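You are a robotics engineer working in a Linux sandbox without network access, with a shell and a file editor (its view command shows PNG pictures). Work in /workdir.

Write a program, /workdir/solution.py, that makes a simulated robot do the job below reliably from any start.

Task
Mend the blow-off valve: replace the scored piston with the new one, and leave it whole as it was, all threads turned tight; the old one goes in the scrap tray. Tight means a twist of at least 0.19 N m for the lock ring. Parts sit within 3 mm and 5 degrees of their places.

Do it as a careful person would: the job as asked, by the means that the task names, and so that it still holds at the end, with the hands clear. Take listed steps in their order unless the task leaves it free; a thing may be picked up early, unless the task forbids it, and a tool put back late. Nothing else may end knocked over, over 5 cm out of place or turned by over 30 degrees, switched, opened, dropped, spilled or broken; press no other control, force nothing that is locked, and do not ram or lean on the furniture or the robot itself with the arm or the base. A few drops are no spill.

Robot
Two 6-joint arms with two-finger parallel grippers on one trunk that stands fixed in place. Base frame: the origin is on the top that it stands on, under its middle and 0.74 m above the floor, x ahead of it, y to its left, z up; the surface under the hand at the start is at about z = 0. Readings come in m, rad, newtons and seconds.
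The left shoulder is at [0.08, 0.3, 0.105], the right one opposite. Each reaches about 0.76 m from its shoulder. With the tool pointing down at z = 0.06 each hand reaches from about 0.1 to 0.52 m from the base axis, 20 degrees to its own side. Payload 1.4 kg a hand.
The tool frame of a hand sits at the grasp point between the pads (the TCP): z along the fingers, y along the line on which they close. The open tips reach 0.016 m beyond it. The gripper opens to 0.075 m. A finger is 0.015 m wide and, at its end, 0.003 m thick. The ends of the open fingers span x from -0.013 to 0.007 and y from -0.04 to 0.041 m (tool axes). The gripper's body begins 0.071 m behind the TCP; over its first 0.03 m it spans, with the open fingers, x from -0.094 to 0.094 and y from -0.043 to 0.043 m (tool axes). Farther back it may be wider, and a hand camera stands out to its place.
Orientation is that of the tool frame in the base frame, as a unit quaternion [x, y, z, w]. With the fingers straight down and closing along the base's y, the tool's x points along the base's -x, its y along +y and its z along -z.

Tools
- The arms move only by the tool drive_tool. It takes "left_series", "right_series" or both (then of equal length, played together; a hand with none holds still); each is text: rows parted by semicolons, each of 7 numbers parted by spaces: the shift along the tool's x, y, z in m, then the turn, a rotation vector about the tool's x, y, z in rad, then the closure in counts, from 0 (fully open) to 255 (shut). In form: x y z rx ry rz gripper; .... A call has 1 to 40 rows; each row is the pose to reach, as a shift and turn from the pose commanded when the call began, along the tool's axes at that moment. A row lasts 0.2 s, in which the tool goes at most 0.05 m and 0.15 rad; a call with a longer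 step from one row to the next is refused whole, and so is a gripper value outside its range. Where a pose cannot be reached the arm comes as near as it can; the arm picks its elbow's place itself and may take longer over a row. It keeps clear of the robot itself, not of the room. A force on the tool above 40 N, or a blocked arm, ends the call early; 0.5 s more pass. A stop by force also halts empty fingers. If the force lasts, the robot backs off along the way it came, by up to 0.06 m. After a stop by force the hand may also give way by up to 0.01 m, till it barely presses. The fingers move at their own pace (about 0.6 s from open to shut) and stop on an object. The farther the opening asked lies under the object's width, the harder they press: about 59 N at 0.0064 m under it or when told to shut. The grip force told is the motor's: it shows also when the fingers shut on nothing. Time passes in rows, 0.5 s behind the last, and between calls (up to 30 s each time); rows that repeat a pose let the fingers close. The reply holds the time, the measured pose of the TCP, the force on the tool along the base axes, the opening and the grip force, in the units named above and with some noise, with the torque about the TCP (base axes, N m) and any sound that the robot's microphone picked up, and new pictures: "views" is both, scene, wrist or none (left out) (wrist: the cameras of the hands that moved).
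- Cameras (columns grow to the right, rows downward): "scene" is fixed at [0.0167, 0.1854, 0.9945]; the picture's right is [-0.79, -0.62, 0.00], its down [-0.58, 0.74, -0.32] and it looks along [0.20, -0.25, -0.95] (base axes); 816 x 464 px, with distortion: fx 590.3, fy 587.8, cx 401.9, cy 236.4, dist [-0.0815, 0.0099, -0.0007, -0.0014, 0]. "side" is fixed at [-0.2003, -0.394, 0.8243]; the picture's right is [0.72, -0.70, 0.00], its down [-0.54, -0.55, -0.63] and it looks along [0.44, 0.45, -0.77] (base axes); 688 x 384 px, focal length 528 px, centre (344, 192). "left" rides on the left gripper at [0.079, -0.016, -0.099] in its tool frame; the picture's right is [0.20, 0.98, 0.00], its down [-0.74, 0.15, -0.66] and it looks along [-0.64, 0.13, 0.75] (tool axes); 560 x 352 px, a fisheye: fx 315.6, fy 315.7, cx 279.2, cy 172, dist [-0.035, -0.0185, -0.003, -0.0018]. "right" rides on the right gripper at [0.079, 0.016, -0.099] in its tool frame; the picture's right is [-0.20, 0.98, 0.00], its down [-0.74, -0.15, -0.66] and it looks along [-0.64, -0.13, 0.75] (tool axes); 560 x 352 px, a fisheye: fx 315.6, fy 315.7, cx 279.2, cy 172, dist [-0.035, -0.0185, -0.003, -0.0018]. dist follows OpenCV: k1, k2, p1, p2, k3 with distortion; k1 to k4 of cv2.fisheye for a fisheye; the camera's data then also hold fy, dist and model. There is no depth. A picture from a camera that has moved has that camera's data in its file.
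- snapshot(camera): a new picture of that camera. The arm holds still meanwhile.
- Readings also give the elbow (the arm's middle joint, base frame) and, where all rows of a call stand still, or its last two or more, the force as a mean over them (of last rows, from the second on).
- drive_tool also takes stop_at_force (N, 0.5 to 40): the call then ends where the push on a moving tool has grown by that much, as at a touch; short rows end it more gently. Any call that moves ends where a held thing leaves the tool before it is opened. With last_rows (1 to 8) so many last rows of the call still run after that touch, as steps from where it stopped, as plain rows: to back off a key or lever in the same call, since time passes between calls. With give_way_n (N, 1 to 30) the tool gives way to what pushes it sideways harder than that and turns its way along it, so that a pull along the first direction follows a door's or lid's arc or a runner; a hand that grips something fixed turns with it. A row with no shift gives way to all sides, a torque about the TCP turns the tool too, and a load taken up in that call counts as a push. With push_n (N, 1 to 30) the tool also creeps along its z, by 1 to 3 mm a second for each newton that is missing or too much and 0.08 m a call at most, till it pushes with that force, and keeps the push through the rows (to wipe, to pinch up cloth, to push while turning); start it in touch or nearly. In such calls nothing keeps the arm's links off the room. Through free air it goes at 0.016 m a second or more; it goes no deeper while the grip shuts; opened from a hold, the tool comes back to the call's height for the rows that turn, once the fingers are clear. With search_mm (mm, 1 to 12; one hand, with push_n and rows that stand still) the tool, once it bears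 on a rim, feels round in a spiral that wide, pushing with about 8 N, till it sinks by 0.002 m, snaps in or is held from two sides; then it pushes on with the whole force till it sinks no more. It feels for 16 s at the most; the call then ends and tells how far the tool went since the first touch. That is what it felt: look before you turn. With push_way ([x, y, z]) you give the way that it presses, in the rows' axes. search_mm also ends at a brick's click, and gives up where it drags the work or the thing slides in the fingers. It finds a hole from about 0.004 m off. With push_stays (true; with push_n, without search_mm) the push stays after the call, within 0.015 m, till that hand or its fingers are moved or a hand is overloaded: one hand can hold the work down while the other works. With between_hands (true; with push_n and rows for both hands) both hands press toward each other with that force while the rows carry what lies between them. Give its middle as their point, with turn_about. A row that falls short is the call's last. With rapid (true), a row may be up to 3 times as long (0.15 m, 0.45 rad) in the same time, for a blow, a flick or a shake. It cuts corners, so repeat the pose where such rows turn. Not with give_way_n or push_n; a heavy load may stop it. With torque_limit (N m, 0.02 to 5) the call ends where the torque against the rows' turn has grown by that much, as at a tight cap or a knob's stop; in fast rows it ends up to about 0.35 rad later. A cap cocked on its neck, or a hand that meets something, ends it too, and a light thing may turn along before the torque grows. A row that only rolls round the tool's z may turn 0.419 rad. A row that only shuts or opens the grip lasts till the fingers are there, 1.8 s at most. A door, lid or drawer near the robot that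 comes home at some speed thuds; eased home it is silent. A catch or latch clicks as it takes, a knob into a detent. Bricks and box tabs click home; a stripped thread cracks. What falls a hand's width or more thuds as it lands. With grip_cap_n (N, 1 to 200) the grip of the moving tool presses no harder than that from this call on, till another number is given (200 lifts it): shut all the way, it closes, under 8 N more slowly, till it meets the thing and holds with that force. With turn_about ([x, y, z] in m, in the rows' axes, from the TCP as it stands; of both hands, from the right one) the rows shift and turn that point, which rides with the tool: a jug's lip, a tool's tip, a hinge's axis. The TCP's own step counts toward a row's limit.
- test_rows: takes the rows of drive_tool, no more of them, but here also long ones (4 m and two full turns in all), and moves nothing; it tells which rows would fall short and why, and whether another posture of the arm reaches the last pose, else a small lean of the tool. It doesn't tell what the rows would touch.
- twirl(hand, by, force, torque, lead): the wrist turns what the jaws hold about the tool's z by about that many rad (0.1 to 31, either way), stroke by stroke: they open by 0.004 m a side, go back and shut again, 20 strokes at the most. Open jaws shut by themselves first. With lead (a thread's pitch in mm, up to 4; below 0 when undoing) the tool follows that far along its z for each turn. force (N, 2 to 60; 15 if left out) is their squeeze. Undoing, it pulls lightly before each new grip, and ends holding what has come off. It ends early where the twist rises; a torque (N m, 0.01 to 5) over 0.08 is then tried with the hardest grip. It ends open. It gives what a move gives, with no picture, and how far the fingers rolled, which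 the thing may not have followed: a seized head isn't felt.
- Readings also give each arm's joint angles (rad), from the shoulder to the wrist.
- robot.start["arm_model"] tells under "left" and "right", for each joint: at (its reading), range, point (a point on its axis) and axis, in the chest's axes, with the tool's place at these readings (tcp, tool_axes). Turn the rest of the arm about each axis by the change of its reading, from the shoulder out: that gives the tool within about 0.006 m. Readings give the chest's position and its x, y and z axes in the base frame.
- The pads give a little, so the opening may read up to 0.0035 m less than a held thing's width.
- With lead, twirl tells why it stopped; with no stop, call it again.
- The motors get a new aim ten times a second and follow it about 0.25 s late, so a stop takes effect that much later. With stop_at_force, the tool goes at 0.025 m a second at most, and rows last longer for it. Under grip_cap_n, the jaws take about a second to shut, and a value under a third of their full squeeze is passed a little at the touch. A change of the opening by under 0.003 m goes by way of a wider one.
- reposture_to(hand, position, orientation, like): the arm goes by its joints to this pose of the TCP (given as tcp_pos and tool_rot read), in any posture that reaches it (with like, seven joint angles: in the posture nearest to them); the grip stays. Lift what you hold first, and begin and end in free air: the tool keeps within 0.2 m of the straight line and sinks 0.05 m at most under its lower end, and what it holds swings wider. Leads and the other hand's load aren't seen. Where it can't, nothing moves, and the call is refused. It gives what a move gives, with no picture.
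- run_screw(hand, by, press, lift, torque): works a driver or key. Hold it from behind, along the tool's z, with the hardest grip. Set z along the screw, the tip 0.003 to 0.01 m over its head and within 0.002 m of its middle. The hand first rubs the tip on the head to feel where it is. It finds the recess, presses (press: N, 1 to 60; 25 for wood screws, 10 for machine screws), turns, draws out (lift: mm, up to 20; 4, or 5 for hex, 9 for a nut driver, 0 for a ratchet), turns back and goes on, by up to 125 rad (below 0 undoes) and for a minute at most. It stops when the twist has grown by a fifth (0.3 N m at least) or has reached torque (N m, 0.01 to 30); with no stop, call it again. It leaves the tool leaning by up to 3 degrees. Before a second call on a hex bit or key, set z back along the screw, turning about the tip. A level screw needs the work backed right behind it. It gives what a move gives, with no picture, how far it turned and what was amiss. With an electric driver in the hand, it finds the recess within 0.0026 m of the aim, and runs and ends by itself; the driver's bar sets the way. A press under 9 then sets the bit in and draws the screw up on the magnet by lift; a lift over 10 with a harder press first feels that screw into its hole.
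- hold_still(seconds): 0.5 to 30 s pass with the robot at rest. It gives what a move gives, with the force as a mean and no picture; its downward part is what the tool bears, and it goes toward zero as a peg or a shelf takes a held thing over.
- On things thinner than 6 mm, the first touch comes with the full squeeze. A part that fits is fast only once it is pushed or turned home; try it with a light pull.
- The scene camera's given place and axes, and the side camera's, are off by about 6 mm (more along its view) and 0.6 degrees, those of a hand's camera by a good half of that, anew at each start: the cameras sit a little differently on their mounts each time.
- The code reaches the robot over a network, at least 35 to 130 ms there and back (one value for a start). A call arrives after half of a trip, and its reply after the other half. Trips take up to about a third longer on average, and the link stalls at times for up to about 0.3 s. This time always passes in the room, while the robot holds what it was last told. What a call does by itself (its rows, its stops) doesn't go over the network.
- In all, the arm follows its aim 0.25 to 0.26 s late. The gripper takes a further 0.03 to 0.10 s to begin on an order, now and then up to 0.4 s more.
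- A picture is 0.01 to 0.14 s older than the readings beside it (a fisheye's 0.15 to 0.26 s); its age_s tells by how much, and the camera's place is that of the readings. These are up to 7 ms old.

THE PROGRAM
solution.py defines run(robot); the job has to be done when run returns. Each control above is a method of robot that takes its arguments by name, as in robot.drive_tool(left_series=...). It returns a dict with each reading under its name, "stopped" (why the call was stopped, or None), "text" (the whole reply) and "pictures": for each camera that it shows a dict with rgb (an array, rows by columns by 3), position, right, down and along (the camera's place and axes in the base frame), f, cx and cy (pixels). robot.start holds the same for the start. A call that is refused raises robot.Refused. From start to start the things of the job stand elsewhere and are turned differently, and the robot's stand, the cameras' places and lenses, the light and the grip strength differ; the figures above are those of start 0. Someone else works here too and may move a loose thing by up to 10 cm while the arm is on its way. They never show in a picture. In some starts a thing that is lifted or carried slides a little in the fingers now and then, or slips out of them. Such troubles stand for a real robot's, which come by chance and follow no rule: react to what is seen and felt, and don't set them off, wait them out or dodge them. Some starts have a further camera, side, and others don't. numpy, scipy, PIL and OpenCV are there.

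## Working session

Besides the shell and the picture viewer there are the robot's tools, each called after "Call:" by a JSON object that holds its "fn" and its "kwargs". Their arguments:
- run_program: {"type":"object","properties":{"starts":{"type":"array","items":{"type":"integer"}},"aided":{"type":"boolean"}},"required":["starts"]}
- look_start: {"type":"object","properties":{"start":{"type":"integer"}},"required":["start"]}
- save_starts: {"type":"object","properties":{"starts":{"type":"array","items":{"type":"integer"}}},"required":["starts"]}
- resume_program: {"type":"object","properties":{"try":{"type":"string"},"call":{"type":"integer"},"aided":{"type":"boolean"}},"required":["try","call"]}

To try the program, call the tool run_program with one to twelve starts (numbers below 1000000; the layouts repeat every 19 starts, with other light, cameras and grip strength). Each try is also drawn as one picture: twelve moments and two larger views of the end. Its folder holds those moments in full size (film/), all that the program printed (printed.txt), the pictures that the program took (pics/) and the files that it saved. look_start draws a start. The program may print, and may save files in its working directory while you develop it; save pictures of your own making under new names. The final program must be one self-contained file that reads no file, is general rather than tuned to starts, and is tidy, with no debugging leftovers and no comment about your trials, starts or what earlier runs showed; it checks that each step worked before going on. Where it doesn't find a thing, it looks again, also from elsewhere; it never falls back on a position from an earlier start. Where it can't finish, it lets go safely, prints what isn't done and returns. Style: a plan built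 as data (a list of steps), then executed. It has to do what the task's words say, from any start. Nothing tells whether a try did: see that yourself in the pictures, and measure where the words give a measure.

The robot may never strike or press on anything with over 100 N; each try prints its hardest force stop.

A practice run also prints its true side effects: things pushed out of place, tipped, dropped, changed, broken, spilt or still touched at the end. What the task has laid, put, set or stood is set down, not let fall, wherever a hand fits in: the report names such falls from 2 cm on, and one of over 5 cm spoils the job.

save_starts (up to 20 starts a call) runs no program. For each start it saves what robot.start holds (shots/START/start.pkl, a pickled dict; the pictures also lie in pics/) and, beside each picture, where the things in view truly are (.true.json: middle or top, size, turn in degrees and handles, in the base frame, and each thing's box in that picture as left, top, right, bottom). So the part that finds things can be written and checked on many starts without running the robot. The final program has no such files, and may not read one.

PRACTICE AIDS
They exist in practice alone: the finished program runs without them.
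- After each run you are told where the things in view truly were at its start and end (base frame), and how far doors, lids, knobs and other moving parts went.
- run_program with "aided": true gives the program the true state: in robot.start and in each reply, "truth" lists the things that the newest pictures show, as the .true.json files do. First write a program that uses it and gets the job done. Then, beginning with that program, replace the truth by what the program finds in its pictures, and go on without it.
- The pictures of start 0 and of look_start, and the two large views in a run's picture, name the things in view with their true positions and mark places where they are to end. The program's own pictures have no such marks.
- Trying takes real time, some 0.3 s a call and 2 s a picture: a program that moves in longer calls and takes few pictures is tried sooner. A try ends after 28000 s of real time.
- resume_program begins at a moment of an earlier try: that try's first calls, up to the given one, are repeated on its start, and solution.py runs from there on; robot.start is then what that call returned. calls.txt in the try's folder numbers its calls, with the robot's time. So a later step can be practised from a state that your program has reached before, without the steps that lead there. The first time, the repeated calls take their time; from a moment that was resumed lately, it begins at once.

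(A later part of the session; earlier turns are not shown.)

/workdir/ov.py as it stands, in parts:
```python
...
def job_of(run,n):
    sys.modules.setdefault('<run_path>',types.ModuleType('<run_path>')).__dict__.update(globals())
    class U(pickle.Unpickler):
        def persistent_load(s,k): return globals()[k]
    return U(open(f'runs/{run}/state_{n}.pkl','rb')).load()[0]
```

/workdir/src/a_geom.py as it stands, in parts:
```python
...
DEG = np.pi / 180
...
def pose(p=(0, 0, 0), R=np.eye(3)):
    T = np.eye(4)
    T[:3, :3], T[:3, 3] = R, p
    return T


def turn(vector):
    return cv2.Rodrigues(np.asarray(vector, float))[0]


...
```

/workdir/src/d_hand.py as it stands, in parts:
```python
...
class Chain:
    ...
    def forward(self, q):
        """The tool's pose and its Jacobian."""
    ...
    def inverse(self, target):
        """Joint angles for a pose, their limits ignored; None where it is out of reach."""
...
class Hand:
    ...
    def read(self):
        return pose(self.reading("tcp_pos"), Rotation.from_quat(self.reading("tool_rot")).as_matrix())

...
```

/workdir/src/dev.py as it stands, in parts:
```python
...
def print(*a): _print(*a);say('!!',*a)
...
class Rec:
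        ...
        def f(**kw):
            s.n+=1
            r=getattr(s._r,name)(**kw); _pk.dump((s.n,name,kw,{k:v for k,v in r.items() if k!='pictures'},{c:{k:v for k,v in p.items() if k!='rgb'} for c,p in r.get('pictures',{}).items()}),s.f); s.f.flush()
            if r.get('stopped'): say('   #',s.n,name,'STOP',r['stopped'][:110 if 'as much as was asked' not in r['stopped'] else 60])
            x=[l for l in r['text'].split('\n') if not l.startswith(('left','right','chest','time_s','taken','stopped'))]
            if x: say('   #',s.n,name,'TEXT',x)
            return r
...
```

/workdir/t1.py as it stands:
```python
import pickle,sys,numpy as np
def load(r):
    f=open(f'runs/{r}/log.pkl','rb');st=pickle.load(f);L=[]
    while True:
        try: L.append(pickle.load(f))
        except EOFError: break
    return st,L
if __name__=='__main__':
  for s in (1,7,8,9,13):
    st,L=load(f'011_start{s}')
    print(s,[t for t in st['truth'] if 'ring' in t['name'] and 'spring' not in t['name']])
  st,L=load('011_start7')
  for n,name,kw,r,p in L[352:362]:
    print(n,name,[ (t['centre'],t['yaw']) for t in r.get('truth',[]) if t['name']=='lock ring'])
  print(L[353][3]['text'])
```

```bash
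cd /workdir && cat > t7.py <<'E'
exec(open('ov.py').read())
from t1 import load
np.set_printoptions(precision=3)
j=job_of('013_start15',139);h=j.hands[0]
st,L=load('013_start15')
rd=lambda r:pose(r['left_tcp_pos'],Rotation.from_quat(r['left_tool_rot']).as_matrix())
A=rd(L[146][3]);rows=[np.array(list(map(float,x.split()))) for x in L[148][2]['left_series'].split(';')]
for x in rows:
    T=A@pose(x[:3],turn(x[3:6]));print(T[:3,3],h.chain.inverse(T))
print(rd(L[148][3])[:3,3],L[148][3]['left_joint angles'],h.chain.forward(np.array(L[148][3]['left_joint angles'])[h.chain.used])[0][:3,3])
E
python3 t7.py; sed -n '/== 5/,$p' runs/013_start14/out.txt | cut -c1-200 | sed -n '1,60p' | grep -E "^#|^--|!!"
```

```text
[0.201 0.057 0.138] [1.026 0.087 1.667 1.262 1.558 0.078]
[0.201 0.057 0.154] [1.026 0.097 1.594 1.33  1.561 0.078]
[0.203 0.041 0.154] [1.048 0.151 1.533 1.337 1.561 0.078]
[0.205 0.026 0.154] [1.069 0.207 1.466 1.348 1.561 0.075]
[0.205 0.011 0.154] [1.091 0.264 1.396 1.362 1.561 0.074]
[ 0.205 -0.005  0.154] [1.112 0.323 1.319 1.38  1.561 0.072]
[ 0.204 -0.021  0.154] [1.134 0.383 1.236 1.403 1.561 0.071]
[ 0.203 -0.037  0.154] [1.155 0.448 1.143 1.431 1.56  0.069]
[ 0.201 -0.053  0.154] [1.177 0.512 1.046 1.46  1.561 0.069]
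[ 0.199 -0.069  0.154] [1.198 0.584 0.933 1.498 1.561 0.067]
[ 0.195 -0.085  0.157] [1.223 0.561 0.96  1.416 1.566 0.068]
[ 0.192 -0.101  0.159] [1.247 0.537 0.993 1.329 1.572 0.068]
[ 0.187 -0.118  0.16 ] [1.27  0.565 0.95  1.308 1.574 0.068]
[ 0.182 -0.134  0.161] [1.292 0.595 0.903 1.288 1.577 0.066]
[ 0.182 -0.134  0.137] [1.289 0.682 0.844 1.345 1.567 0.064]
[ 0.182 -0.134  0.114] [1.285 0.782 0.764 1.411 1.558 0.062]
[ 0.182 -0.134  0.091] [1.282 0.898 0.653 1.491 1.55  0.059]
[ 0.178 -0.133  0.088] [1.298 0.914 0.637 1.506 1.566 0.043]
[ 0.186 -0.134  0.093] [1.27  0.886 0.664 1.479 1.538 0.071]
[ 0.18  -0.134  0.089] [1.29  0.906 0.645 1.499 1.558 0.051]
[ 0.183 -0.134  0.092] [1.278 0.894 0.657 1.487 1.546 0.063]
[ 0.182 -0.134  0.091] [1.282 0.898 0.653 1.491 1.55  0.059]
[ 0.188 -0.155  0.09 ] [1.285, 0.901, 0.0, 0.648, 1.403, 1.546, 0.058] [ 0.187 -0.156  0.09 ]
-- take_off scored piston right
#148 24 t282 r [ -0.2  -0.5 122.5] tilt [0.1 0.1] roll 103 F [2.8, 5.0, 2.6] Tz -0.09 w 46.5 0.1
#149 1 t283 r [  0.4  -1.  122.3] tilt [0.1 0.1] roll 103 F [-0.9, 0.7, -0.4] Tz 0.01 w 34.5 0.0
#151 9 t286 r [ 2.5  1.7 80.5] tilt [0.2 0.4] roll 103 F [-1.7, -2.6, -1.9] Tz 0.05 w 33.4 0.0
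#152 6 t287 r [ 2.7  0.8 80.2] tilt [0.3 0.3] roll 104 F [-0.8, -2.4, -1.0] Tz -0.03 w 33.4 0.0
#153 6 t289 r [ 2.3  0.8 80.4] tilt [0.2 0.4] roll 103 F [-0.2, 1.1, 1.3] Tz -0.02 w 33.4 0.2
#155 6 t291 r [ 3.7  0.3 80.3] tilt [0.4 0.4] roll 104 F [1.0, 1.2, 1.6] Tz 0.0 w 33.4 0.1
#156 6 t293 r [ 2.8  0.1 80.2] tilt [0.3 0. ] roll 103 F [-1.7, -3.1, 0.8] Tz 0.02 w 33.4 0.1
#158 6 t295 r [ 2.5  0.7 80.6] tilt [0.8 0.4] roll 103 F [-0.1, 0.8, 1.6] Tz 0.0 w 33.4 0.1
-- grip scored piston
#160 1 {'grip_cap_n': 35} t297 r [ 1.1 -1.4 78.9] tilt [0.4 0.3] roll 103 F [-0.3, -0.6, 1.4] Tz 0.06 w 10.9 32.5
#162 10 t300 r [ -2.3  -5.4 113.6] tilt [-1.  -1.9] roll 103 F [0.0, -1.5, -1.5] Tz 0.02 w 10.9 32.5 part [-5.1 -7.2 65.2]
-- set_down
#164 36 t307 r [ -15.8 -183.5  151.7] tilt [-0.9 -1.1] roll 4 F [0.5, 1.5, -0.1] Tz 0.04 w 10.9 32.1 part [ -15.4 -183.6  104. ]
#165 6 t309 r [ -17.7 -185.3  146.3] tilt [-1.3 -1.3] roll 3 F [0.7, 1.2, 0.1] Tz 0.01 w 10.9 33.1 part [ -17.6 -185.6   98.6]
#166 6 t311 r [ -16.7 -185.5  142.6] tilt [-1.1 -1.1] roll 3 F [0.4, 0.2, 0.0] Tz 0.02 w 10.9 32.4 part [ -16.4 -185.6   94.9]
#168 6 t312 r [ -17.3 -186.3  105.9] tilt [-1.2 -1. ] roll 3 F [-0.7, 0.3, -0.5] Tz 0.03 w 10.9 32.5 part [ -17.  -186.4   58. ]
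-- touch_down
#169 15 t316 r [ -17.5 -185.4  142. ] tilt [-1.4 -1.1] roll 3 F [-1.3, -0.7, -2.3] Tz 0.02 w 10.9 33.0 part [ -17.3 -185.6   94.1]
-- touch_down
#171 15 t318 r [ -17.8 -186.6  150.4] tilt [-1.4 -1.1] roll 3 F [-0.5, 1.1, -0.7] Tz -0.1 w 10.9 32.7 part [ -17.6 -186.9  102.5]
!! scrap (scored piston): something is in the way of the scored piston
-- recover scored piston
-- free_hand
#172 3 t318 r [ -18.5 -185.9  151.7] tilt [-1.1 -1. ] roll 3 F [0.8, 0.2, -1.3] Tz -0.06 w 10.9 32.3 part [ -18.1 -186.   103.8]
-- set_down
#173 15 t319 r [ -19.1 -185.6  153. ] tilt [-0.9 -0.8] roll 3 F [1.3, -0.5, -0.5] Tz -0.05 w 10.9 32.2 part [ -18.5 -185.6  105.1]
#174 6 t321 r [ -18.7 -180.5  152.2] tilt [-0.5 -0.5] roll 3 F [-2.1, -0.5, -2.6] Tz 0.0 w 10.9 32.2 part [ -17.9 -180.2  104.4]
#175 6 t323 r [ -19.2 -177.9  150.5] tilt [-0.6 -0.6] roll 3 F [0.1, -0.8, -1.0] Tz 0.01 w 10.9 32.7 part [ -18.4 -177.6  102.6]
#177 6 t324 r [ -18.4 -175.6  116.3] tilt [-0.4 -0.6] roll 3 F [-0.9, -0.3, -1.3] Tz -0.01 w 10.9 32.3 part [ -17.5 -175.3   68.6]
-- touch_down
#178 18 t327 r [ -19.1 -174.6  153.9] tilt [-0.6 -0.6] roll 3 F [-1.6, -0.8, -2.7] Tz 0.03 w 10.9 32.8 part [ -18.4 -174.3  106.2]
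-- touch_down
#180 15 t328 r [ -19.5 -174.9  154.6] tilt [-0.6 -0.6] roll 3 F [-1.0, -0.3, -2.0] Tz 0.0 w 10.9 32.4 part [ -18.8 -174.6  106.8]
```

```bash
cd /workdir && cat > t8.py <<'E'
exec(open('ov.py').read())
from t1 import load
np.set_printoptions(precision=2)
for d in sorted(glob.glob('runs/01[013]_*')):
    run=d[5:];st,L=load(run)
    ns=sorted(int(f.split('_')[-1][:-4]) for f in glob.glob(d+'/state_*.pkl'))
    try: j=job_of(run,ns[-1])
    except Exception as e: print(run,e);continue
    for h in j.hands:
        if h.name not in j.trained: continue
        q=np.array([r[h.name+'_joint angles'] for n,name,kw,r,p in L if 'time_s' in r])[:,h.chain.used]
        print(run,h.name[0],'off',h.offsets[:6]/DEG,h.offsets[6:]*1e3,'q4 top',np.sort(q[:,3])[::-1][[0,2,5]].round(3).tolist(),'true',(q[:,3].max()+h.offsets[3]).round(3),'q6',q[:,5].min(),q[:,5].max())
E
python3 t8.py; python3 - <<'E'
from t1 import load
st,L=load('013_start14')
for n in range(146,167):
    _,name,kw,r,p=L[n-1]
    if 'time_s' in r: print(n,r['right_tcp_pos'],r['right_joint angles'],r['time_s']);
E
```

```text
010_start0 list index out of range
010_start11 list index out of range
010_start16 list index out of range
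010_start5 list index out of range
011_start0 l off [-1.47  0.46 -0.03  2.15 -2.25  1.87] [ 7.22 -6.8  -0.88] q4 top [1.461, 1.459, 1.436] true 1.499 q6 -0.993 0.009
011_start0 r off [ 0.05  0.47  0.2  -1.68  2.91  2.4 ] [-6.25 -6.55  3.96] q4 top [1.466, 1.464, 1.459] true 1.437 q6 -1.321 1.63
011_start1 l off [ 0.22  1.45  0.54  4.92 -0.11 -1.75] [11.7  14.07  1.22] q4 top [1.475, 1.459, 1.438] true 1.561 q6 -1.155 1.323
011_start10 l off [0.14 0.31 0.16 2.46 1.88 0.86] [ 4.68 -2.48  1.1 ] q4 top [1.491, 1.447, 1.438] true 1.534 q6 -1.703 1.262
011_start13 l off [-0.57  0.86  0.41  1.58 -2.61  0.96] [12.01 18.36  3.4 ] q4 top [1.468, 1.442, 1.435] true 1.496 q6 -1.199 1.302
011_start3 l off [-0.3  -0.06  0.66  3.35  0.2  -1.6 ] [27.75  8.34 -0.28] q4 top [1.477, 1.456, 1.436] true 1.535 q6 -1.196 1.379
011_start3 r off [-0.15 -0.01 -0.03 -0.27  0.47  4.14] [8.42 8.94 2.07] q4 top [1.515, 1.494, 1.477] true 1.51 q6 -1.773 0.894
011_start7 l off [-0.21  0.55  0.27 -2.29  0.6  -1.56] [-17.77  -3.92   5.51] q4 top [1.485, 1.464, 1.454] true 1.445 q6 -1.389 1.382
011_start8 l off [ 0.89  0.6   0.56  0.91  3.31 -3.13] [  5.09 -19.94   3.93] q4 top [1.463, 1.435, 1.431] true 1.479 q6 -1.244 1.452
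011_start9 l off [-0.68  0.06 -0.03 -2.84 -0.56  1.33] [-21.74  12.53   1.05] q4 top [1.499, 1.497, 1.48] true 1.45 q6 -1.751 0.902
011_start9 r off [ 0.39  0.53  0.61 -0.97  1.51  3.44] [-6.06 13.44  6.5 ] q4 top [1.473, 1.468, 1.464] true 1.456 q6 -1.798 1.185
013_start10 l off [0.04 0.4  0.01 2.59 1.86 0.75] [ 4.48 -2.72  0.91] q4 top [1.531, 1.529, 1.527] true 1.576 q6 -1.707 2.056
013_start11 l off [-0.37  0.27  0.33 -0.98 -0.84 -0.2 ] [ 6.22 17.33  3.23] q4 top [1.503, 1.48, 1.466] true 1.486 q6 -1.237 1.435
013_start11 r off [-0.28  0.01 -0.03 -2.78 -0.57  1.1 ] [-4.13 13.45  2.66] q4 top [1.504, 1.491, 1.484] true 1.455 q6 -1.382 1.197
013_start12 l off [ 0.58  0.03  0.14 -2.43  1.68  2.41] [-2.11 -1.24  2.16] q4 top [1.518, 1.506, 1.503] true 1.476 q6 -1.745 1.653
013_start12 r off [-0.51  0.04  0.01  0.59  2.27  3.76] [ 2.56  2.27 -2.27] q4 top [1.511, 1.504, 1.463] true 1.521 q6 -1.026 1.641
013_start14 r off [-0.09  0.38 -0.11 -5.81 -0.34 -0.24] [-27.6    2.44   3.82] q4 top [1.531, 1.525, 1.525] true 1.43 q6 -1.763 1.239
013_start15 l off [-0.1   0.41  0.32  6.16  0.83  0.13] [30.72 -3.45 -2.44] q4 top [1.51, 1.496, 1.459] true 1.618 q6 -1.18 1.339
013_start16 l off [-0.49 -0.03  0.01 -0.29  2.05  1.98] [ 9.47 -0.37  0.2 ] q4 top [1.45, 1.443, 1.443] true 1.445 q6 -0.97 0.935
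013_start16 r off [ 0.71  0.66 -0.5  -3.85  1.18 -5.07] [1.22 5.09 6.41] q4 top [1.508, 1.504, 1.489] true 1.441 q6 -1.613 1.384
013_start17 l off [0.45 0.31 0.42 1.59 0.23 1.88] [14.84 12.16  0.98] q4 top [1.503, 1.47, 1.44] true 1.531 q6 -1.269 1.717
013_start18 l off [ 0.83  0.04  0.04 -0.53  1.42  4.04] [-5.66 -6.31  1.12] q4 top [1.471, 1.463, 1.45] true 1.462 q6 -1.384 1.192
013_start2 r off [ 0.38  0.39  0.8  -0.86 -0.22 -1.14] [-0.22 -2.65  5.53] q4 top [1.503, 1.503, 1.47] true 1.488 q6 -1.37 1.297
013_start3 l off [-0.57  0.28  0.34  3.19  0.1  -1.95] [25.07  8.75  0.62] q4 top [1.492, 1.487, 1.47] true 1.548 q6 -1.21 1.485
013_start3 r off [-0.27 -0.06  0.06 -0.31  0.53  4.07] [7.52 9.55 2.16] q4 top [1.511, 1.496, 1.468] true 1.506 q6 -1.775 0.89
013_start4 l off [ 1.32  0.33 -0.24 -3.26  2.97 -2.11] [-19.64  10.67   2.79] q4 top [1.513, 1.51, 1.51] true 1.456 q6 -1.693 1.312
013_start4 r off [ 0.69 -0.24  0.04 -2.46  4.04  2.68] [-20.96  15.8   -0.03] q4 top [1.518, 1.499, 1.499] true 1.475 q6 -1.815 0.85
013_start6 l off [ 0.35 -0.04  0.51  1.31  3.21  0.79] [ 3.48 -8.15  0.57] q4 top [1.452, 1.443, 1.44] true 1.475 q6 -1.33 1.26
013_start6 r off [-0.65  0.33  0.    0.47 -0.52 -1.97] [-2.64 -1.86 -0.78] q4 top [1.504, 1.497, 1.47] true 1.512 q6 -1.403 1.314
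146 [0.3557, -0.1603, 0.0987] [0.548, 0.412, 0.0, 1.449, 1.381, 1.583, -0.85] 275.9
148 [0.2793, -0.0387, 0.1202] [1.005, 0.307, 0.0, 1.492, 1.433, 1.581, -1.751] 281.9
149 [0.2798, -0.0391, 0.12] [1.002, 0.307, 0.0, 1.492, 1.433, 1.58, -1.751] 282.8
151 [0.2827, -0.0368, 0.0791] [0.997, 0.326, 0.0, 1.628, 1.272, 1.574, -1.754] 285.5
152 [0.2829, -0.0376, 0.0788] [0.995, 0.325, 0.0, 1.632, 1.272, 1.576, -1.758] 287.2
153 [0.2825, -0.0376, 0.079] [0.995, 0.325, 0.0, 1.632, 1.272, 1.576, -1.754] 289.0
155 [0.2826, -0.038, 0.0789] [0.997, 0.318, 0.0, 1.641, 1.264, 1.58, -1.752] 291.0
156 [0.2818, -0.0383, 0.0789] [1.0, 0.321, 0.0, 1.637, 1.269, 1.583, -1.745] 292.8
158 [0.2813, -0.0383, 0.079] [1.002, 0.312, 0.0, 1.649, 1.257, 1.585, -1.744] 294.8
160 [0.2797, -0.0403, 0.0781] [1.002, 0.314, 0.0, 1.651, 1.265, 1.581, -1.742] 296.6
162 [0.2764, -0.0443, 0.1131] [1.004, 0.319, 0.0, 1.506, 1.443, 1.581, -1.742] 299.8
164 [0.2548, -0.2125, 0.1549] [0.45, 0.049, 0.0, 1.682, 1.524, 1.578, -0.113] 307.1
165 [0.253, -0.2142, 0.1497] [0.447, 0.047, 0.0, 1.709, 1.51, 1.58, -0.106] 308.9
166 [0.2539, -0.2143, 0.1459] [0.445, 0.044, 0.0, 1.724, 1.491, 1.578, -0.106] 310.6
```

```bash
cd /workdir && cat > t9.py <<'E'
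exec(open('ov.py').read())
from t1 import load
np.set_printoptions(precision=2)
def show(run,n0,side,ns,thr=0):
    j=job_of(run,n0);h=j.hands[side];st,L=load(run)
    for n in ns:
        _,name,kw,r,p=L[n-1]
        if 'time_s' not in r or name!='drive_tool' or h.name+'_series' not in kw: continue
        q=np.array(r[h.name+'_joint angles'])[h.chain.used];T,J=h.chain.forward(q)
        tau=J.T@np.r_[r[h.name+'_wrist_force'],r[h.name+'_ft_torque']]
        if q[3]>thr: print(n,q.round(3).tolist(),tau)
show('013_start15',139,0,range(1,185),1.38)
print();show('013_start14',6,1,range(135,182))
E
python3 t9.py
```

```text
2 [-1.199, 0.052, 1.651, 1.438, 1.571, 0.002] [ 0.17 -0.09  0.17  0.2  -0.17  0.06]
7 [-1.199, 0.052, 1.651, 1.438, 1.569, 0.0] [ 0.18 -0.03 -0.22 -0.17 -0.12  0.04]
8 [0.953, -0.12, 1.819, 1.447, 1.571, 0.002] [ 0.07  0.35  1.57  0.78 -0.19  0.06]
149 [1.285, 0.901, 0.648, 1.403, 1.546, 0.058] [-0.19 -0.31 -1.21 -1.7   0.04 -0.03]
150 [1.285, 0.887, 0.667, 1.407, 1.55, 0.059] [ 0.07  2.14  2.28  1.3  -0.02 -0.05]
151 [1.286, 0.892, 0.656, 1.405, 1.546, 0.059] [-0.09 -1.23 -3.32 -4.01 -0.03 -0.07]
153 [1.293, 0.843, 0.602, 1.407, 1.566, 0.063] [-0.17  0.35 -0.52 -1.2   0.07 -0.05]
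154 [0.901, 0.588, 0.895, 1.415, 1.571, 0.051] [-0.02 -0.22 -0.98 -1.44 -0.01  0.04]
155 [0.89, 0.583, 0.916, 1.417, 1.574, 0.051] [ 0.27  0.16 -0.37 -0.96 -0.09 -0.06]
156 [0.88, 0.579, 0.925, 1.417, 1.574, 0.052] [ 0.24  1.22  1.17  0.12 -0.1   0.06]
159 [0.869, 0.567, 0.913, 1.415, 1.573, 0.047] [ 0.09  1.25  1.55  0.52 -0.05 -0.02]
161 [0.869, 0.564, 0.92, 1.419, 1.571, 0.045] [ 0.13 -1.27 -3.34 -3.52 -0.01  0.13]
162 [1.004, 0.606, 0.827, 1.415, 1.573, 0.049] [-0.05  0.94  1.42  0.76  0.02  0.  ]
163 [1.075, 0.649, 0.801, 1.417, 1.566, 0.049] [-0.19 -0.36 -1.6  -2.18  0.05 -0.02]
164 [1.063, 0.627, 0.831, 1.419, 1.567, 0.051] [-0.09  0.29 -0.36 -1.03  0.09 -0.04]
165 [1.052, 0.627, 0.846, 1.421, 1.569, 0.051] [ 0.03  2.82  3.7   2.22 -0.01  0.05]
168 [1.042, 0.621, 0.824, 1.417, 1.567, 0.049] [ 0.29  2.11  2.41  1.12 -0.07  0.03]
170 [1.044, 0.62, 0.826, 1.419, 1.569, 0.049] [ 0.04  0.42 -0.18 -0.92  0.01 -0.04]
171 [1.36, 0.723, 0.613, 1.435, 1.576, 0.037] [-0.04  0.94  0.51 -0.21  0.03 -0.04]
172 [1.543, 0.778, 0.538, 1.464, 1.571, 0.03] [-0.25  0.06 -0.95 -1.67  0.13 -0.01]
173 [1.534, 0.782, 0.541, 1.461, 1.571, 0.03] [-0.14  0.92  0.79  0.33  0.07 -0.03]
174 [1.524, 0.775, 0.56, 1.457, 1.567, 0.035] [ 0.13  0.64  0.52  0.15 -0.03  0.02]
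177 [1.518, 0.791, 0.539, 1.457, 1.573, 0.033] [ 0.31  1.58  1.28  0.54 -0.08 -0.01]
179 [1.518, 0.789, 0.532, 1.459, 1.574, 0.033] [ 0.06 -0.17 -0.86 -1.35 -0.03 -0.01]

135 [0.997, 0.318, 1.62, 1.295, 1.578, -1.749] [-0.33  0.26  0.09 -0.12  0.11  0.02]
137 [0.997, 0.316, 1.468, 1.449, 1.581, -1.745] [-0.19  0.25  0.43  0.21 -0.01  0.04]
139 [0.539, 0.424, 1.548, 1.264, 1.58, -0.859] [ 0.29 -0.36 -1.24 -0.82 -0.12 -0.13]
141 [0.541, 0.436, 1.648, 1.143, 1.58, -0.853] [ 0.27 -0.44 -0.33  0.05 -0.11  0.01]
142 [0.545, 0.454, 1.663, 1.121, 1.578, -0.853] [-0.35  0.66  1.19  0.58  0.12  0.03]
143 [0.546, 0.452, 1.667, 1.112, 1.583, -0.85] [ 0.18 -0.29 -0.13  0.07 -0.05 -0.05]
144 [0.55, 0.452, 1.667, 1.112, 1.583, -0.852] [ 0.05 -0.31 -0.71 -0.39  0.09 -0.08]
145 [0.546, 0.452, 1.667, 1.114, 1.583, -0.852] [ 0.03  0.19  0.3   0.12 -0.06  0.04]
146 [0.548, 0.412, 1.449, 1.381, 1.583, -0.85] [ 0.1   0.12  0.07 -0.01 -0.02  0.01]
148 [1.005, 0.307, 1.492, 1.433, 1.581, -1.751] [ 0.27 -0.68 -1.91 -1.27  0.   -0.16]
149 [1.002, 0.307, 1.492, 1.433, 1.58, -1.751] [ 0.4   0.14  0.08 -0.02 -0.2  -0.02]
151 [0.997, 0.326, 1.628, 1.272, 1.574, -1.754] [-0.08  0.62  1.23  0.65 -0.14  0.07]
152 [0.995, 0.325, 1.632, 1.272, 1.576, -1.758] [-0.35  0.39  0.92  0.58  0.1   0.14]
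153 [0.995, 0.325, 1.632, 1.272, 1.576, -1.754] [ 0.28 -0.43 -0.53 -0.17 -0.11 -0.02]
155 [0.997, 0.318, 1.641, 1.264, 1.58, -1.752] [ 0.01 -0.56 -0.82 -0.36  0.16 -0.06]
156 [1.0, 0.321, 1.637, 1.269, 1.583, -1.745] [-0.22 -0.16  0.79  0.86  0.13  0.14]
158 [1.002, 0.312, 1.649, 1.257, 1.585, -1.744] [ 0.2  -0.52 -0.55 -0.13  0.   -0.02]
160 [1.002, 0.314, 1.651, 1.265, 1.581, -1.742] [ 0.01 -0.49 -0.21  0.12  0.08 -0.02]
162 [1.004, 0.319, 1.506, 1.443, 1.581, -1.742] [-0.3   0.44  0.63  0.25  0.07  0.03]
164 [0.45, 0.049, 1.682, 1.524, 1.578, -0.113] [ 0.29  0.13 -0.16 -0.21 -0.16  0.01]
165 [0.447, 0.047, 1.709, 1.51, 1.58, -0.106] [ 0.18 -0.01 -0.31 -0.31 -0.13  0.02]
166 [0.445, 0.044, 1.724, 1.491, 1.578, -0.106] [ 0.02  0.01 -0.11 -0.11  0.01 -0.02]
168 [0.442, 0.045, 1.869, 1.344, 1.578, -0.106] [ 0.15  0.11  0.23  0.09 -0.02  0.01]
169 [0.445, 0.045, 1.726, 1.492, 1.578, -0.098] [-0.    0.4   0.76  0.2  -0.02 -0.02]
171 [0.442, 0.045, 1.693, 1.525, 1.578, -0.099] [ 0.15  0.17  0.16 -0.01 -0.22  0.15]
172 [0.445, 0.038, 1.695, 1.525, 1.578, -0.105] [-0.09  0.31  0.08 -0.26  0.01  0.05]
173 [0.445, 0.033, 1.695, 1.525, 1.576, -0.106] [-0.26  0.18 -0.07 -0.22  0.15 -0.  ]
174 [0.464, 0.035, 1.695, 1.517, 1.576, -0.108] [ 0.09  0.42  0.95  0.34 -0.08  0.03]
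175 [0.476, 0.04, 1.696, 1.513, 1.576, -0.11] [-0.15  0.18  0.25  0.    0.15 -0.04]
177 [0.485, 0.042, 1.829, 1.374, 1.576, -0.112] [ 0.02  0.23  0.46  0.12 -0.01  0.02]
178 [0.489, 0.045, 1.677, 1.525, 1.576, -0.108] [ 0.03  0.4   0.84  0.2  -0.02 -0.02]
180 [0.489, 0.045, 1.676, 1.529, 1.576, -0.11] [ 0.04  0.34  0.59  0.11 -0.05  0.01]
181 [0.133, -0.014, 1.702, 1.531, 1.574, -0.141] [ 0.04  0.59  2.23  1.02 -0.1   0.  ]
```

```bash
cd /workdir && ls && wc -l src/*.py && cat src/a_geom.py src/b_shapes.py
```

```text
D.pkl
bundle.py
errm.py
ev.py
exp.py
finger.pkl
finger2.pkl
fingerfit.py
fingerfit2.py
geo.py
jl.py
kin.py
lg.py
lib0.py
mk.sh
mont.py
ov.py
pics
runs
shots
solution.py
src
src_v1
start0
t1.py
t2.py
t3.py
t4.py
t5.py
t6.py
t7.py
t8.py
t9.py
t_scene.py
und.py
v
valvefit.py
vb.py
views.pkl
views2.pkl
vis.py
  154 src/a_geom.py
  190 src/b_shapes.py
   44 src/c_parts.py
  141 src/c_spot.py
  236 src/d_hand.py
   87 src/dev.py
   83 src/e_room.py
  530 src/f_job.py
 1465 total
import copy

import cv2
import numpy as np
from scipy.spatial.transform import Rotation

MM = 0.001
DEG = np.pi / 180
UP = np.array([0.0, 0.0, 1.0])
UPRIGHT = np.diag([-1.0, 1.0, -1.0])
inv = np.linalg.inv
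norm = np.linalg.norm


class Trouble(Exception):
    """A step did not work and cannot be made to."""


class Mishap(Trouble):
    """A step did not work, but may after a fresh look."""


# ---------------------------------------------------------------- poses (4 x 4 matrices)

def pose(p=(0, 0, 0), R=np.eye(3)):
    T = np.eye(4)
    T[:3, :3], T[:3, 3] = R, p
    return T


def turn(vector):
    return cv2.Rodrigues(np.asarray(vector, float))[0]


def carry(T, points):
    return np.asarray(points) @ T[:3, :3].T + T[:3, 3]


def nudge(T, step):
    """T shifted by step[:3] and turned about its own origin by step[3:]."""
    return pose(T[:3, 3] + step[:3], turn(step[3:]) @ T[:3, :3])


def gap(A, B):
    """The nudge that takes B to A."""
    return np.r_[A[:3, 3] - B[:3, 3], Rotation.from_matrix(A[:3, :3] @ B[:3, :3].T).as_rotvec()]


def shifted(T, shift):
    return pose(T[:3, 3] + shift, T[:3, :3])


def at_height(T, z):
    return pose([T[0, 3], T[1, 3], z], T[:3, :3])


def heading(yaw):
    return np.array([np.cos(yaw), np.sin(yaw), 0.0])


def downward(p, yaw, lean=0.0):
    """Fingers down at p, the hand camera looking along yaw; lean swings the tips that way."""
    return pose(p, turn(yaw * UP) @ turn([0, -lean, 0]) @ UPRIGHT)


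def yaw_of(T):
    return np.arctan2(-T[0, 1], T[1, 1])


def tilt_of(T):
    return np.arccos(np.clip(T[2, 2], -1, 1))


def wrap(angle):
    return (angle + np.pi) % (2 * np.pi) - np.pi


# ---------------------------------------------------------------- pictures

class View:
    """A picture with its camera; `hidden` marks the pixels that the fingers cover."""

    def __init__(self, data):
        axes = np.array([data["right"], data["down"], data["along"]], float).T
        self.T = pose(data["position"], Rotation.from_matrix(axes).as_matrix())
        self.focal = np.array([data["f"], data.get("fy", data["f"])], float)
        self.centre = np.array([data["cx"], data["cy"]], float)
        self.fisheye = data.get("model") == "fisheye"
        self.k = np.array(data.get("dist", [0] * 5), float)
        self.rgb = np.asarray(data["rgb"])
        self.image = cv2.GaussianBlur(self.rgb.astype(np.float32), (0, 0), 0.7)
        self.size = np.array(self.rgb.shape[1::-1])
        self.hidden = np.zeros(self.rgb.shape[:2], bool)

    @property
    def eye(self):
        return self.T[:3, 3]

    def placed(self, T):
        view = copy.copy(self)
        view.T = T
        return view

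    def _bend(self, t):
        k, s = self.k, t * t
        return 1 + s * (k[0] + s * (k[1] + s * (k[2] + s * k[3])))

    def _warp(self, m):
        k, x, y = self.k, m[..., 0], m[..., 1]
        s = np.minimum(x * x + y * y, 1.5)
        g = s * (k[0] + s * (k[1] + s * k[4]))
        return np.stack([x * g + 2 * k[2] * x * y + k[3] * (s + 2 * x * x),
                         y * g + 2 * k[3] * x * y + k[2] * (s + 2 * y * y)], -1)

    def project(self, points):
        q = (np.asarray(points, float) - self.eye) @ self.T[:3, :3]
        if self.fisheye:
            r = np.hypot(q[..., 0], q[..., 1]) + 1e-12
            t = np.minimum(np.arctan2(r, q[..., 2]), 1.4)
            m = q[..., :2] * (t * self._bend(t) / r)[..., None]
        else:
            m = q[..., :2] / q[..., 2:]
            m = m + self._warp(m)
        return m * self.focal + self.centre

    def rays(self, pixels):
        m = (np.asarray(pixels, float) - self.centre) / self.focal
        if self.fisheye:
            t = d = norm(m, axis=-1, keepdims=True) + 1e-12
            for _ in range(12):
                t = np.minimum(d / self._bend(t), 1.4)
            q = np.concatenate([m * np.sin(t) / d, np.cos(t)], -1)
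        else:
            n = m
            for _ in range(8):
                n = m - self._warp(n)
            q = np.concatenate([n, np.ones_like(n[..., :1])], -1)
        return q / norm(q, axis=-1, keepdims=True) @ self.T[:3, :3].T

    def on_level(self, pixels, z):
        rays = self.rays(pixels)
        return self.eye + rays * (z - self.eye[2]) / rays[..., 2:]

    def shows(self, points, margin=5):
        uv = np.round(self.project(points)).astype(int)
        inside = ((uv >= margin) & (uv < self.size - margin)).all(-1)
        uv = np.clip(uv, 0, self.size - 1)
        return inside & ~self.hidden[uv[..., 1], uv[..., 0]]

    def sample(self, image, pixels):
        q = np.asarray(pixels, np.float32)
        return cv2.remap(image, q[..., 0], q[..., 1], cv2.INTER_CUBIC, borderMode=cv2.BORDER_REPLICATE)


# ---------------------------------------------------------------- solids, by their visible edges

class Slab:
    """A flat box round the z axis (mm)."""

    def __init__(self, half_x, half_y, low, high, count, levels):
        self.half = np.array([half_x, half_y]) * MM
        self.low, self.high = low * MM, high * MM
        self.count, self.levels = count, np.array(levels) * MM

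    def holds(self, P):
        return ((abs(P[..., :2]) < self.half - 0.3 * MM).all(-1)
                & (P[..., 2] < self.high - 0.3 * MM) & (P[..., 2] > self.low - MM))

    def edges(self, eye):
        corners = np.array([[1, 1], [-1, 1], [-1, -1], [1, -1]]) * self.half
        for z in self.levels:
            for a, b in zip(corners, np.roll(corners, -1, 0)):
                yield line(np.r_[a, z], np.r_[b, z], self.count, 0.04)


class Turned:
    """A solid of revolution (mm). Outline rows, bottom up: radius, height, edge points on that
    circle. `bore` is the radius of a hole through it, `marks` are further visible circles."""

    def __init__(self, outline, bore=0.0, marks=(), at=(0, 0), flank=8):
        self.outline = np.array(outline, float) * [MM, MM, 1]
        self.circles = np.array([*outline, *marks], float) * [MM, MM, 1]
        self.bore, self.at, self.flank = bore * MM, np.r_[at, 0] * MM, flank

    def holds(self, P):
        P = P - self.at
        r, play = np.hypot(P[..., 0], P[..., 1]), 0.2 * MM
        heights = self.outline[:, 1] + 1e-7 * np.arange(len(self.outline))
        wall = np.minimum(*(np.interp(P[..., 2] + d, heights, self.outline[:, 0], 0, 0) for d in (play, -play)))
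        return (r < wall - play) & (r >= self.bore + play * (self.bore > 0))

    def edges(self, eye):
        eye = eye - self.at
        facing, away = np.arctan2(eye[1], eye[0]), max(np.hypot(eye[0], eye[1]), 1e-6)
        for r, z, count in self.circles:
            if count:
                a = facing + np.arange(count) * 2 * np.pi / count
                yield (np.c_[r * np.cos(a), r * np.sin(a), 0 * a + z] + self.at,
                       np.c_[-np.sin(a), np.cos(a), 0 * a])
        for (r0, z0, _), (r1, z1, _) in zip(self.outline, self.outline[1:]):
            if self.flank and z1 - z0 > 4.5 * MM:
                side = np.arccos(np.clip((r0 + (r1 - r0) * (eye[2] - z0) / (z1 - z0)) / away, -1, 1))
                for u in heading(facing + side), heading(facing - side):
                    yield line(self.at + r0 * u + z0 * UP, self.at + r1 * u + z1 * UP, self.flank, 0.12)


class Horn:
    """The valve's outlet, on either side of it: it only hides other edges."""

    def holds(self, P):
        return (abs(abs(P[..., 0]) - 38 * MM) < 15 * MM) & (np.hypot(P[..., 1], P[..., 2] - 32 * MM) < 17 * MM)

    def edges(self, eye):
        return []


def line(a, b, count, inset):
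    t = np.linspace(inset, 1 - inset, count)[:, None]
    return a + (b - a) * t, np.tile((b - a) / norm(b - a), (count, 1))


SIGHT_STEPS = np.r_[np.arange(0.8, 16, 0.8), np.arange(16, 150, 3)] * MM


def all_edges(view, shape, T):
    found = [edge for solid in shape for edge in solid.edges(carry(inv(T), view.eye))]
    return carry(T, np.vstack([e[0] for e in found])), np.vstack([e[1] for e in found]) @ T[:3, :3].T


def in_sight(view, points, bodies):
    toward = view.eye - points
    toward /= norm(toward, axis=1, keepdims=True)
    lines = points[:, None] + toward[:, None] * SIGHT_STEPS[:, None]
    free = np.ones(len(points), bool)
    for shape, T in bodies:
        local = carry(inv(T), lines)
        for solid in shape:
            free &= ~solid.holds(local).any(1)
    return free


def visible_edges(view, shape, T, others=()):
    P, D = all_edges(view, shape, T)
    keep = view.shows(P) & in_sight(view, P, [(shape, T), *others])
    return P[keep], D[keep]


# ---------------------------------------------------------------- fitting edges to a picture

def edge_normals(view, P, D):
    uv = view.project(P)
    along = view.project(P + 1e-4 * D) - uv
    along /= norm(along, axis=1, keepdims=True) + 1e-12
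    return uv, np.c_[-along[:, 1], along[:, 0]]


def edge_candidates(view, uv, normals, reach):
    """Offsets along each normal, and how clear an edge lies there (0 to 1)."""
    s = np.arange(-reach - 1, reach + 1.01, 0.5)
    across = uv[:, None] + normals[:, None] * s[:, None]
    along = np.c_[normals[:, 1], -normals[:, 0]][:, None]
    profile = sum(view.sample(view.image, across + k * along) for k in (-1, 0, 1)) / 3
    slope = norm(profile[:, 2:] - profile[:, :-2], axis=2)
    a, b, c = slope[:, :-2], slope[:, 1:-1], slope[:, 2:]
    peak = (b > a) & (b >= c)
    offsets = s[2:-2] + 0.25 * peak * (a - c) / np.minimum(a - 2 * b + c, -1e-6)
    contrast = b / (profile[:, 2:-2].mean(2) + 25)
    return offsets, peak * np.clip((contrast - 0.04) / 0.16, 0, 1)


def nearest_edges(offsets, clarity, expected, blur):
    weights = clarity * np.exp(-0.5 * ((offsets - expected[:, None]) / blur) ** 2)
    total = weights.sum(1)
    return (weights * offsets).sum(1) / (total + 1e-9), total / (total + 0.15)


def edge_jacobian(view, P, uv, normals, origin):
    g = np.stack([((view.project(P + 1e-5 * e) - uv) * normals).sum(1) / 1e-5 for e in np.eye(3)], 1)
    return np.c_[g, np.cross(P - origin, g)]


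def fit_edges(view, edges_at, start, expected, spread, blurs=(4, 2.5, 1.5, 0.9, 0.7)):
    """Refines the pose `start` of a thing that is expected at `expected`, give or take `spread`.
    Returns the pose, the share of its edges that the picture bears out, and the information."""
    T, prior = start, np.diag(np.asarray(spread, float) ** -2)
    for blur in blurs:
        P, D = edges_at(T)
        if len(P) < 12:
            return T, 0.0, np.zeros((6, 6))
        uv, normals = edge_normals(view, P, D)
        offsets, clarity = edge_candidates(view, uv, normals, np.ceil(2.5 * blur))
        J = edge_jacobian(view, P, uv, normals, T[:3, 3])
        step, pull = np.zeros(6), prior @ gap(expected, T)
        for _ in range(4):
            target, support = nearest_edges(offsets, clarity, J @ step, blur)
            weighted = J.T * support / (1.5 * blur) ** 2
            step = np.linalg.solve(weighted @ J + prior, weighted @ target + pull)
        T = nudge(T, step)
    return T, support.mean(), weighted @ J


def search_edges(view, P, D, reach, turns=(0,), zooms=(1,)):
    """The rigid motion that slides edges over the picture to where they match it best."""
    image = cv2.GaussianBlur(view.rgb.astype(np.float32), (0, 0), 1.3)
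    level = 8 * (image.mean(2, keepdims=True) + 25)
    gx, gy = cv2.Sobel(image, -1, 1, 0) / level, cv2.Sobel(image, -1, 0, 1) / level
    xx, xy, yy = (gx * gx).sum(2), (gx * gy).sum(2), (gy * gy).sum(2)
    maps, rim, blank = [], 40, 0.15
    for a in np.arange(12) * np.pi / 12:
        c, s = np.cos(a), np.sin(a)
        square = np.clip(xx * c * c + 2 * xy * c * s + yy * s * s, 0, xx + yy)
        match = np.clip((np.sqrt(square) - 1.5 * np.sqrt(xx + yy - square)) / 0.1, 0, 1)
        match[view.hidden] = blank
        maps.append(np.pad(match, reach + rim, constant_values=blank))
    middle = P.mean(0)
    ray = middle - view.eye
    best = (-1.0,)
    for angle in turns:
        R = turn(angle * ray / norm(ray))
        for zoom in zooms:
            M = pose(view.eye + ray / zoom - R @ middle, R)
            uv, normals = edge_normals(view, carry(M, P), D @ R.T)
            kinds = np.round(np.arctan2(normals[:, 1], normals[:, 0]) * 12 / np.pi).astype(int) % 12
            uv = np.clip(np.round(uv).astype(int) + rim, 0, view.size + 2 * rim - 1)
            votes = sum(maps[k][v:v + 2 * reach + 1:2, u:u + 2 * reach + 1:2] for (u, v), k in zip(uv, kinds))
            row, column = np.unravel_index(votes.argmax(), votes.shape)
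            if votes[row, column] > best[0]:
                best = votes[row, column], M, 2 * np.array([column, row]) - reach
    _, M, slide = best
    uv = view.project(middle)
    R = turn(np.cross(view.rays(uv), view.rays(uv + slide)))
    return pose(view.eye - R @ view.eye, R) @ M


def fit_shape(view, shape, expected, spread, others=(), reach=0, turns=(0,), zooms=(1,), start=None, **options):
    start = expected if start is None else start
    if reach:
        P, D = all_edges(view, shape, start)
        keep = in_sight(view, P, [(shape, start), *others])
        if keep.sum() >= 12:
            start = search_edges(view, P[keep], D[keep], reach, turns, zooms) @ start
    return fit_edges(view, lambda T: visible_edges(view, shape, T, others), start, expected, spread, **options)
```

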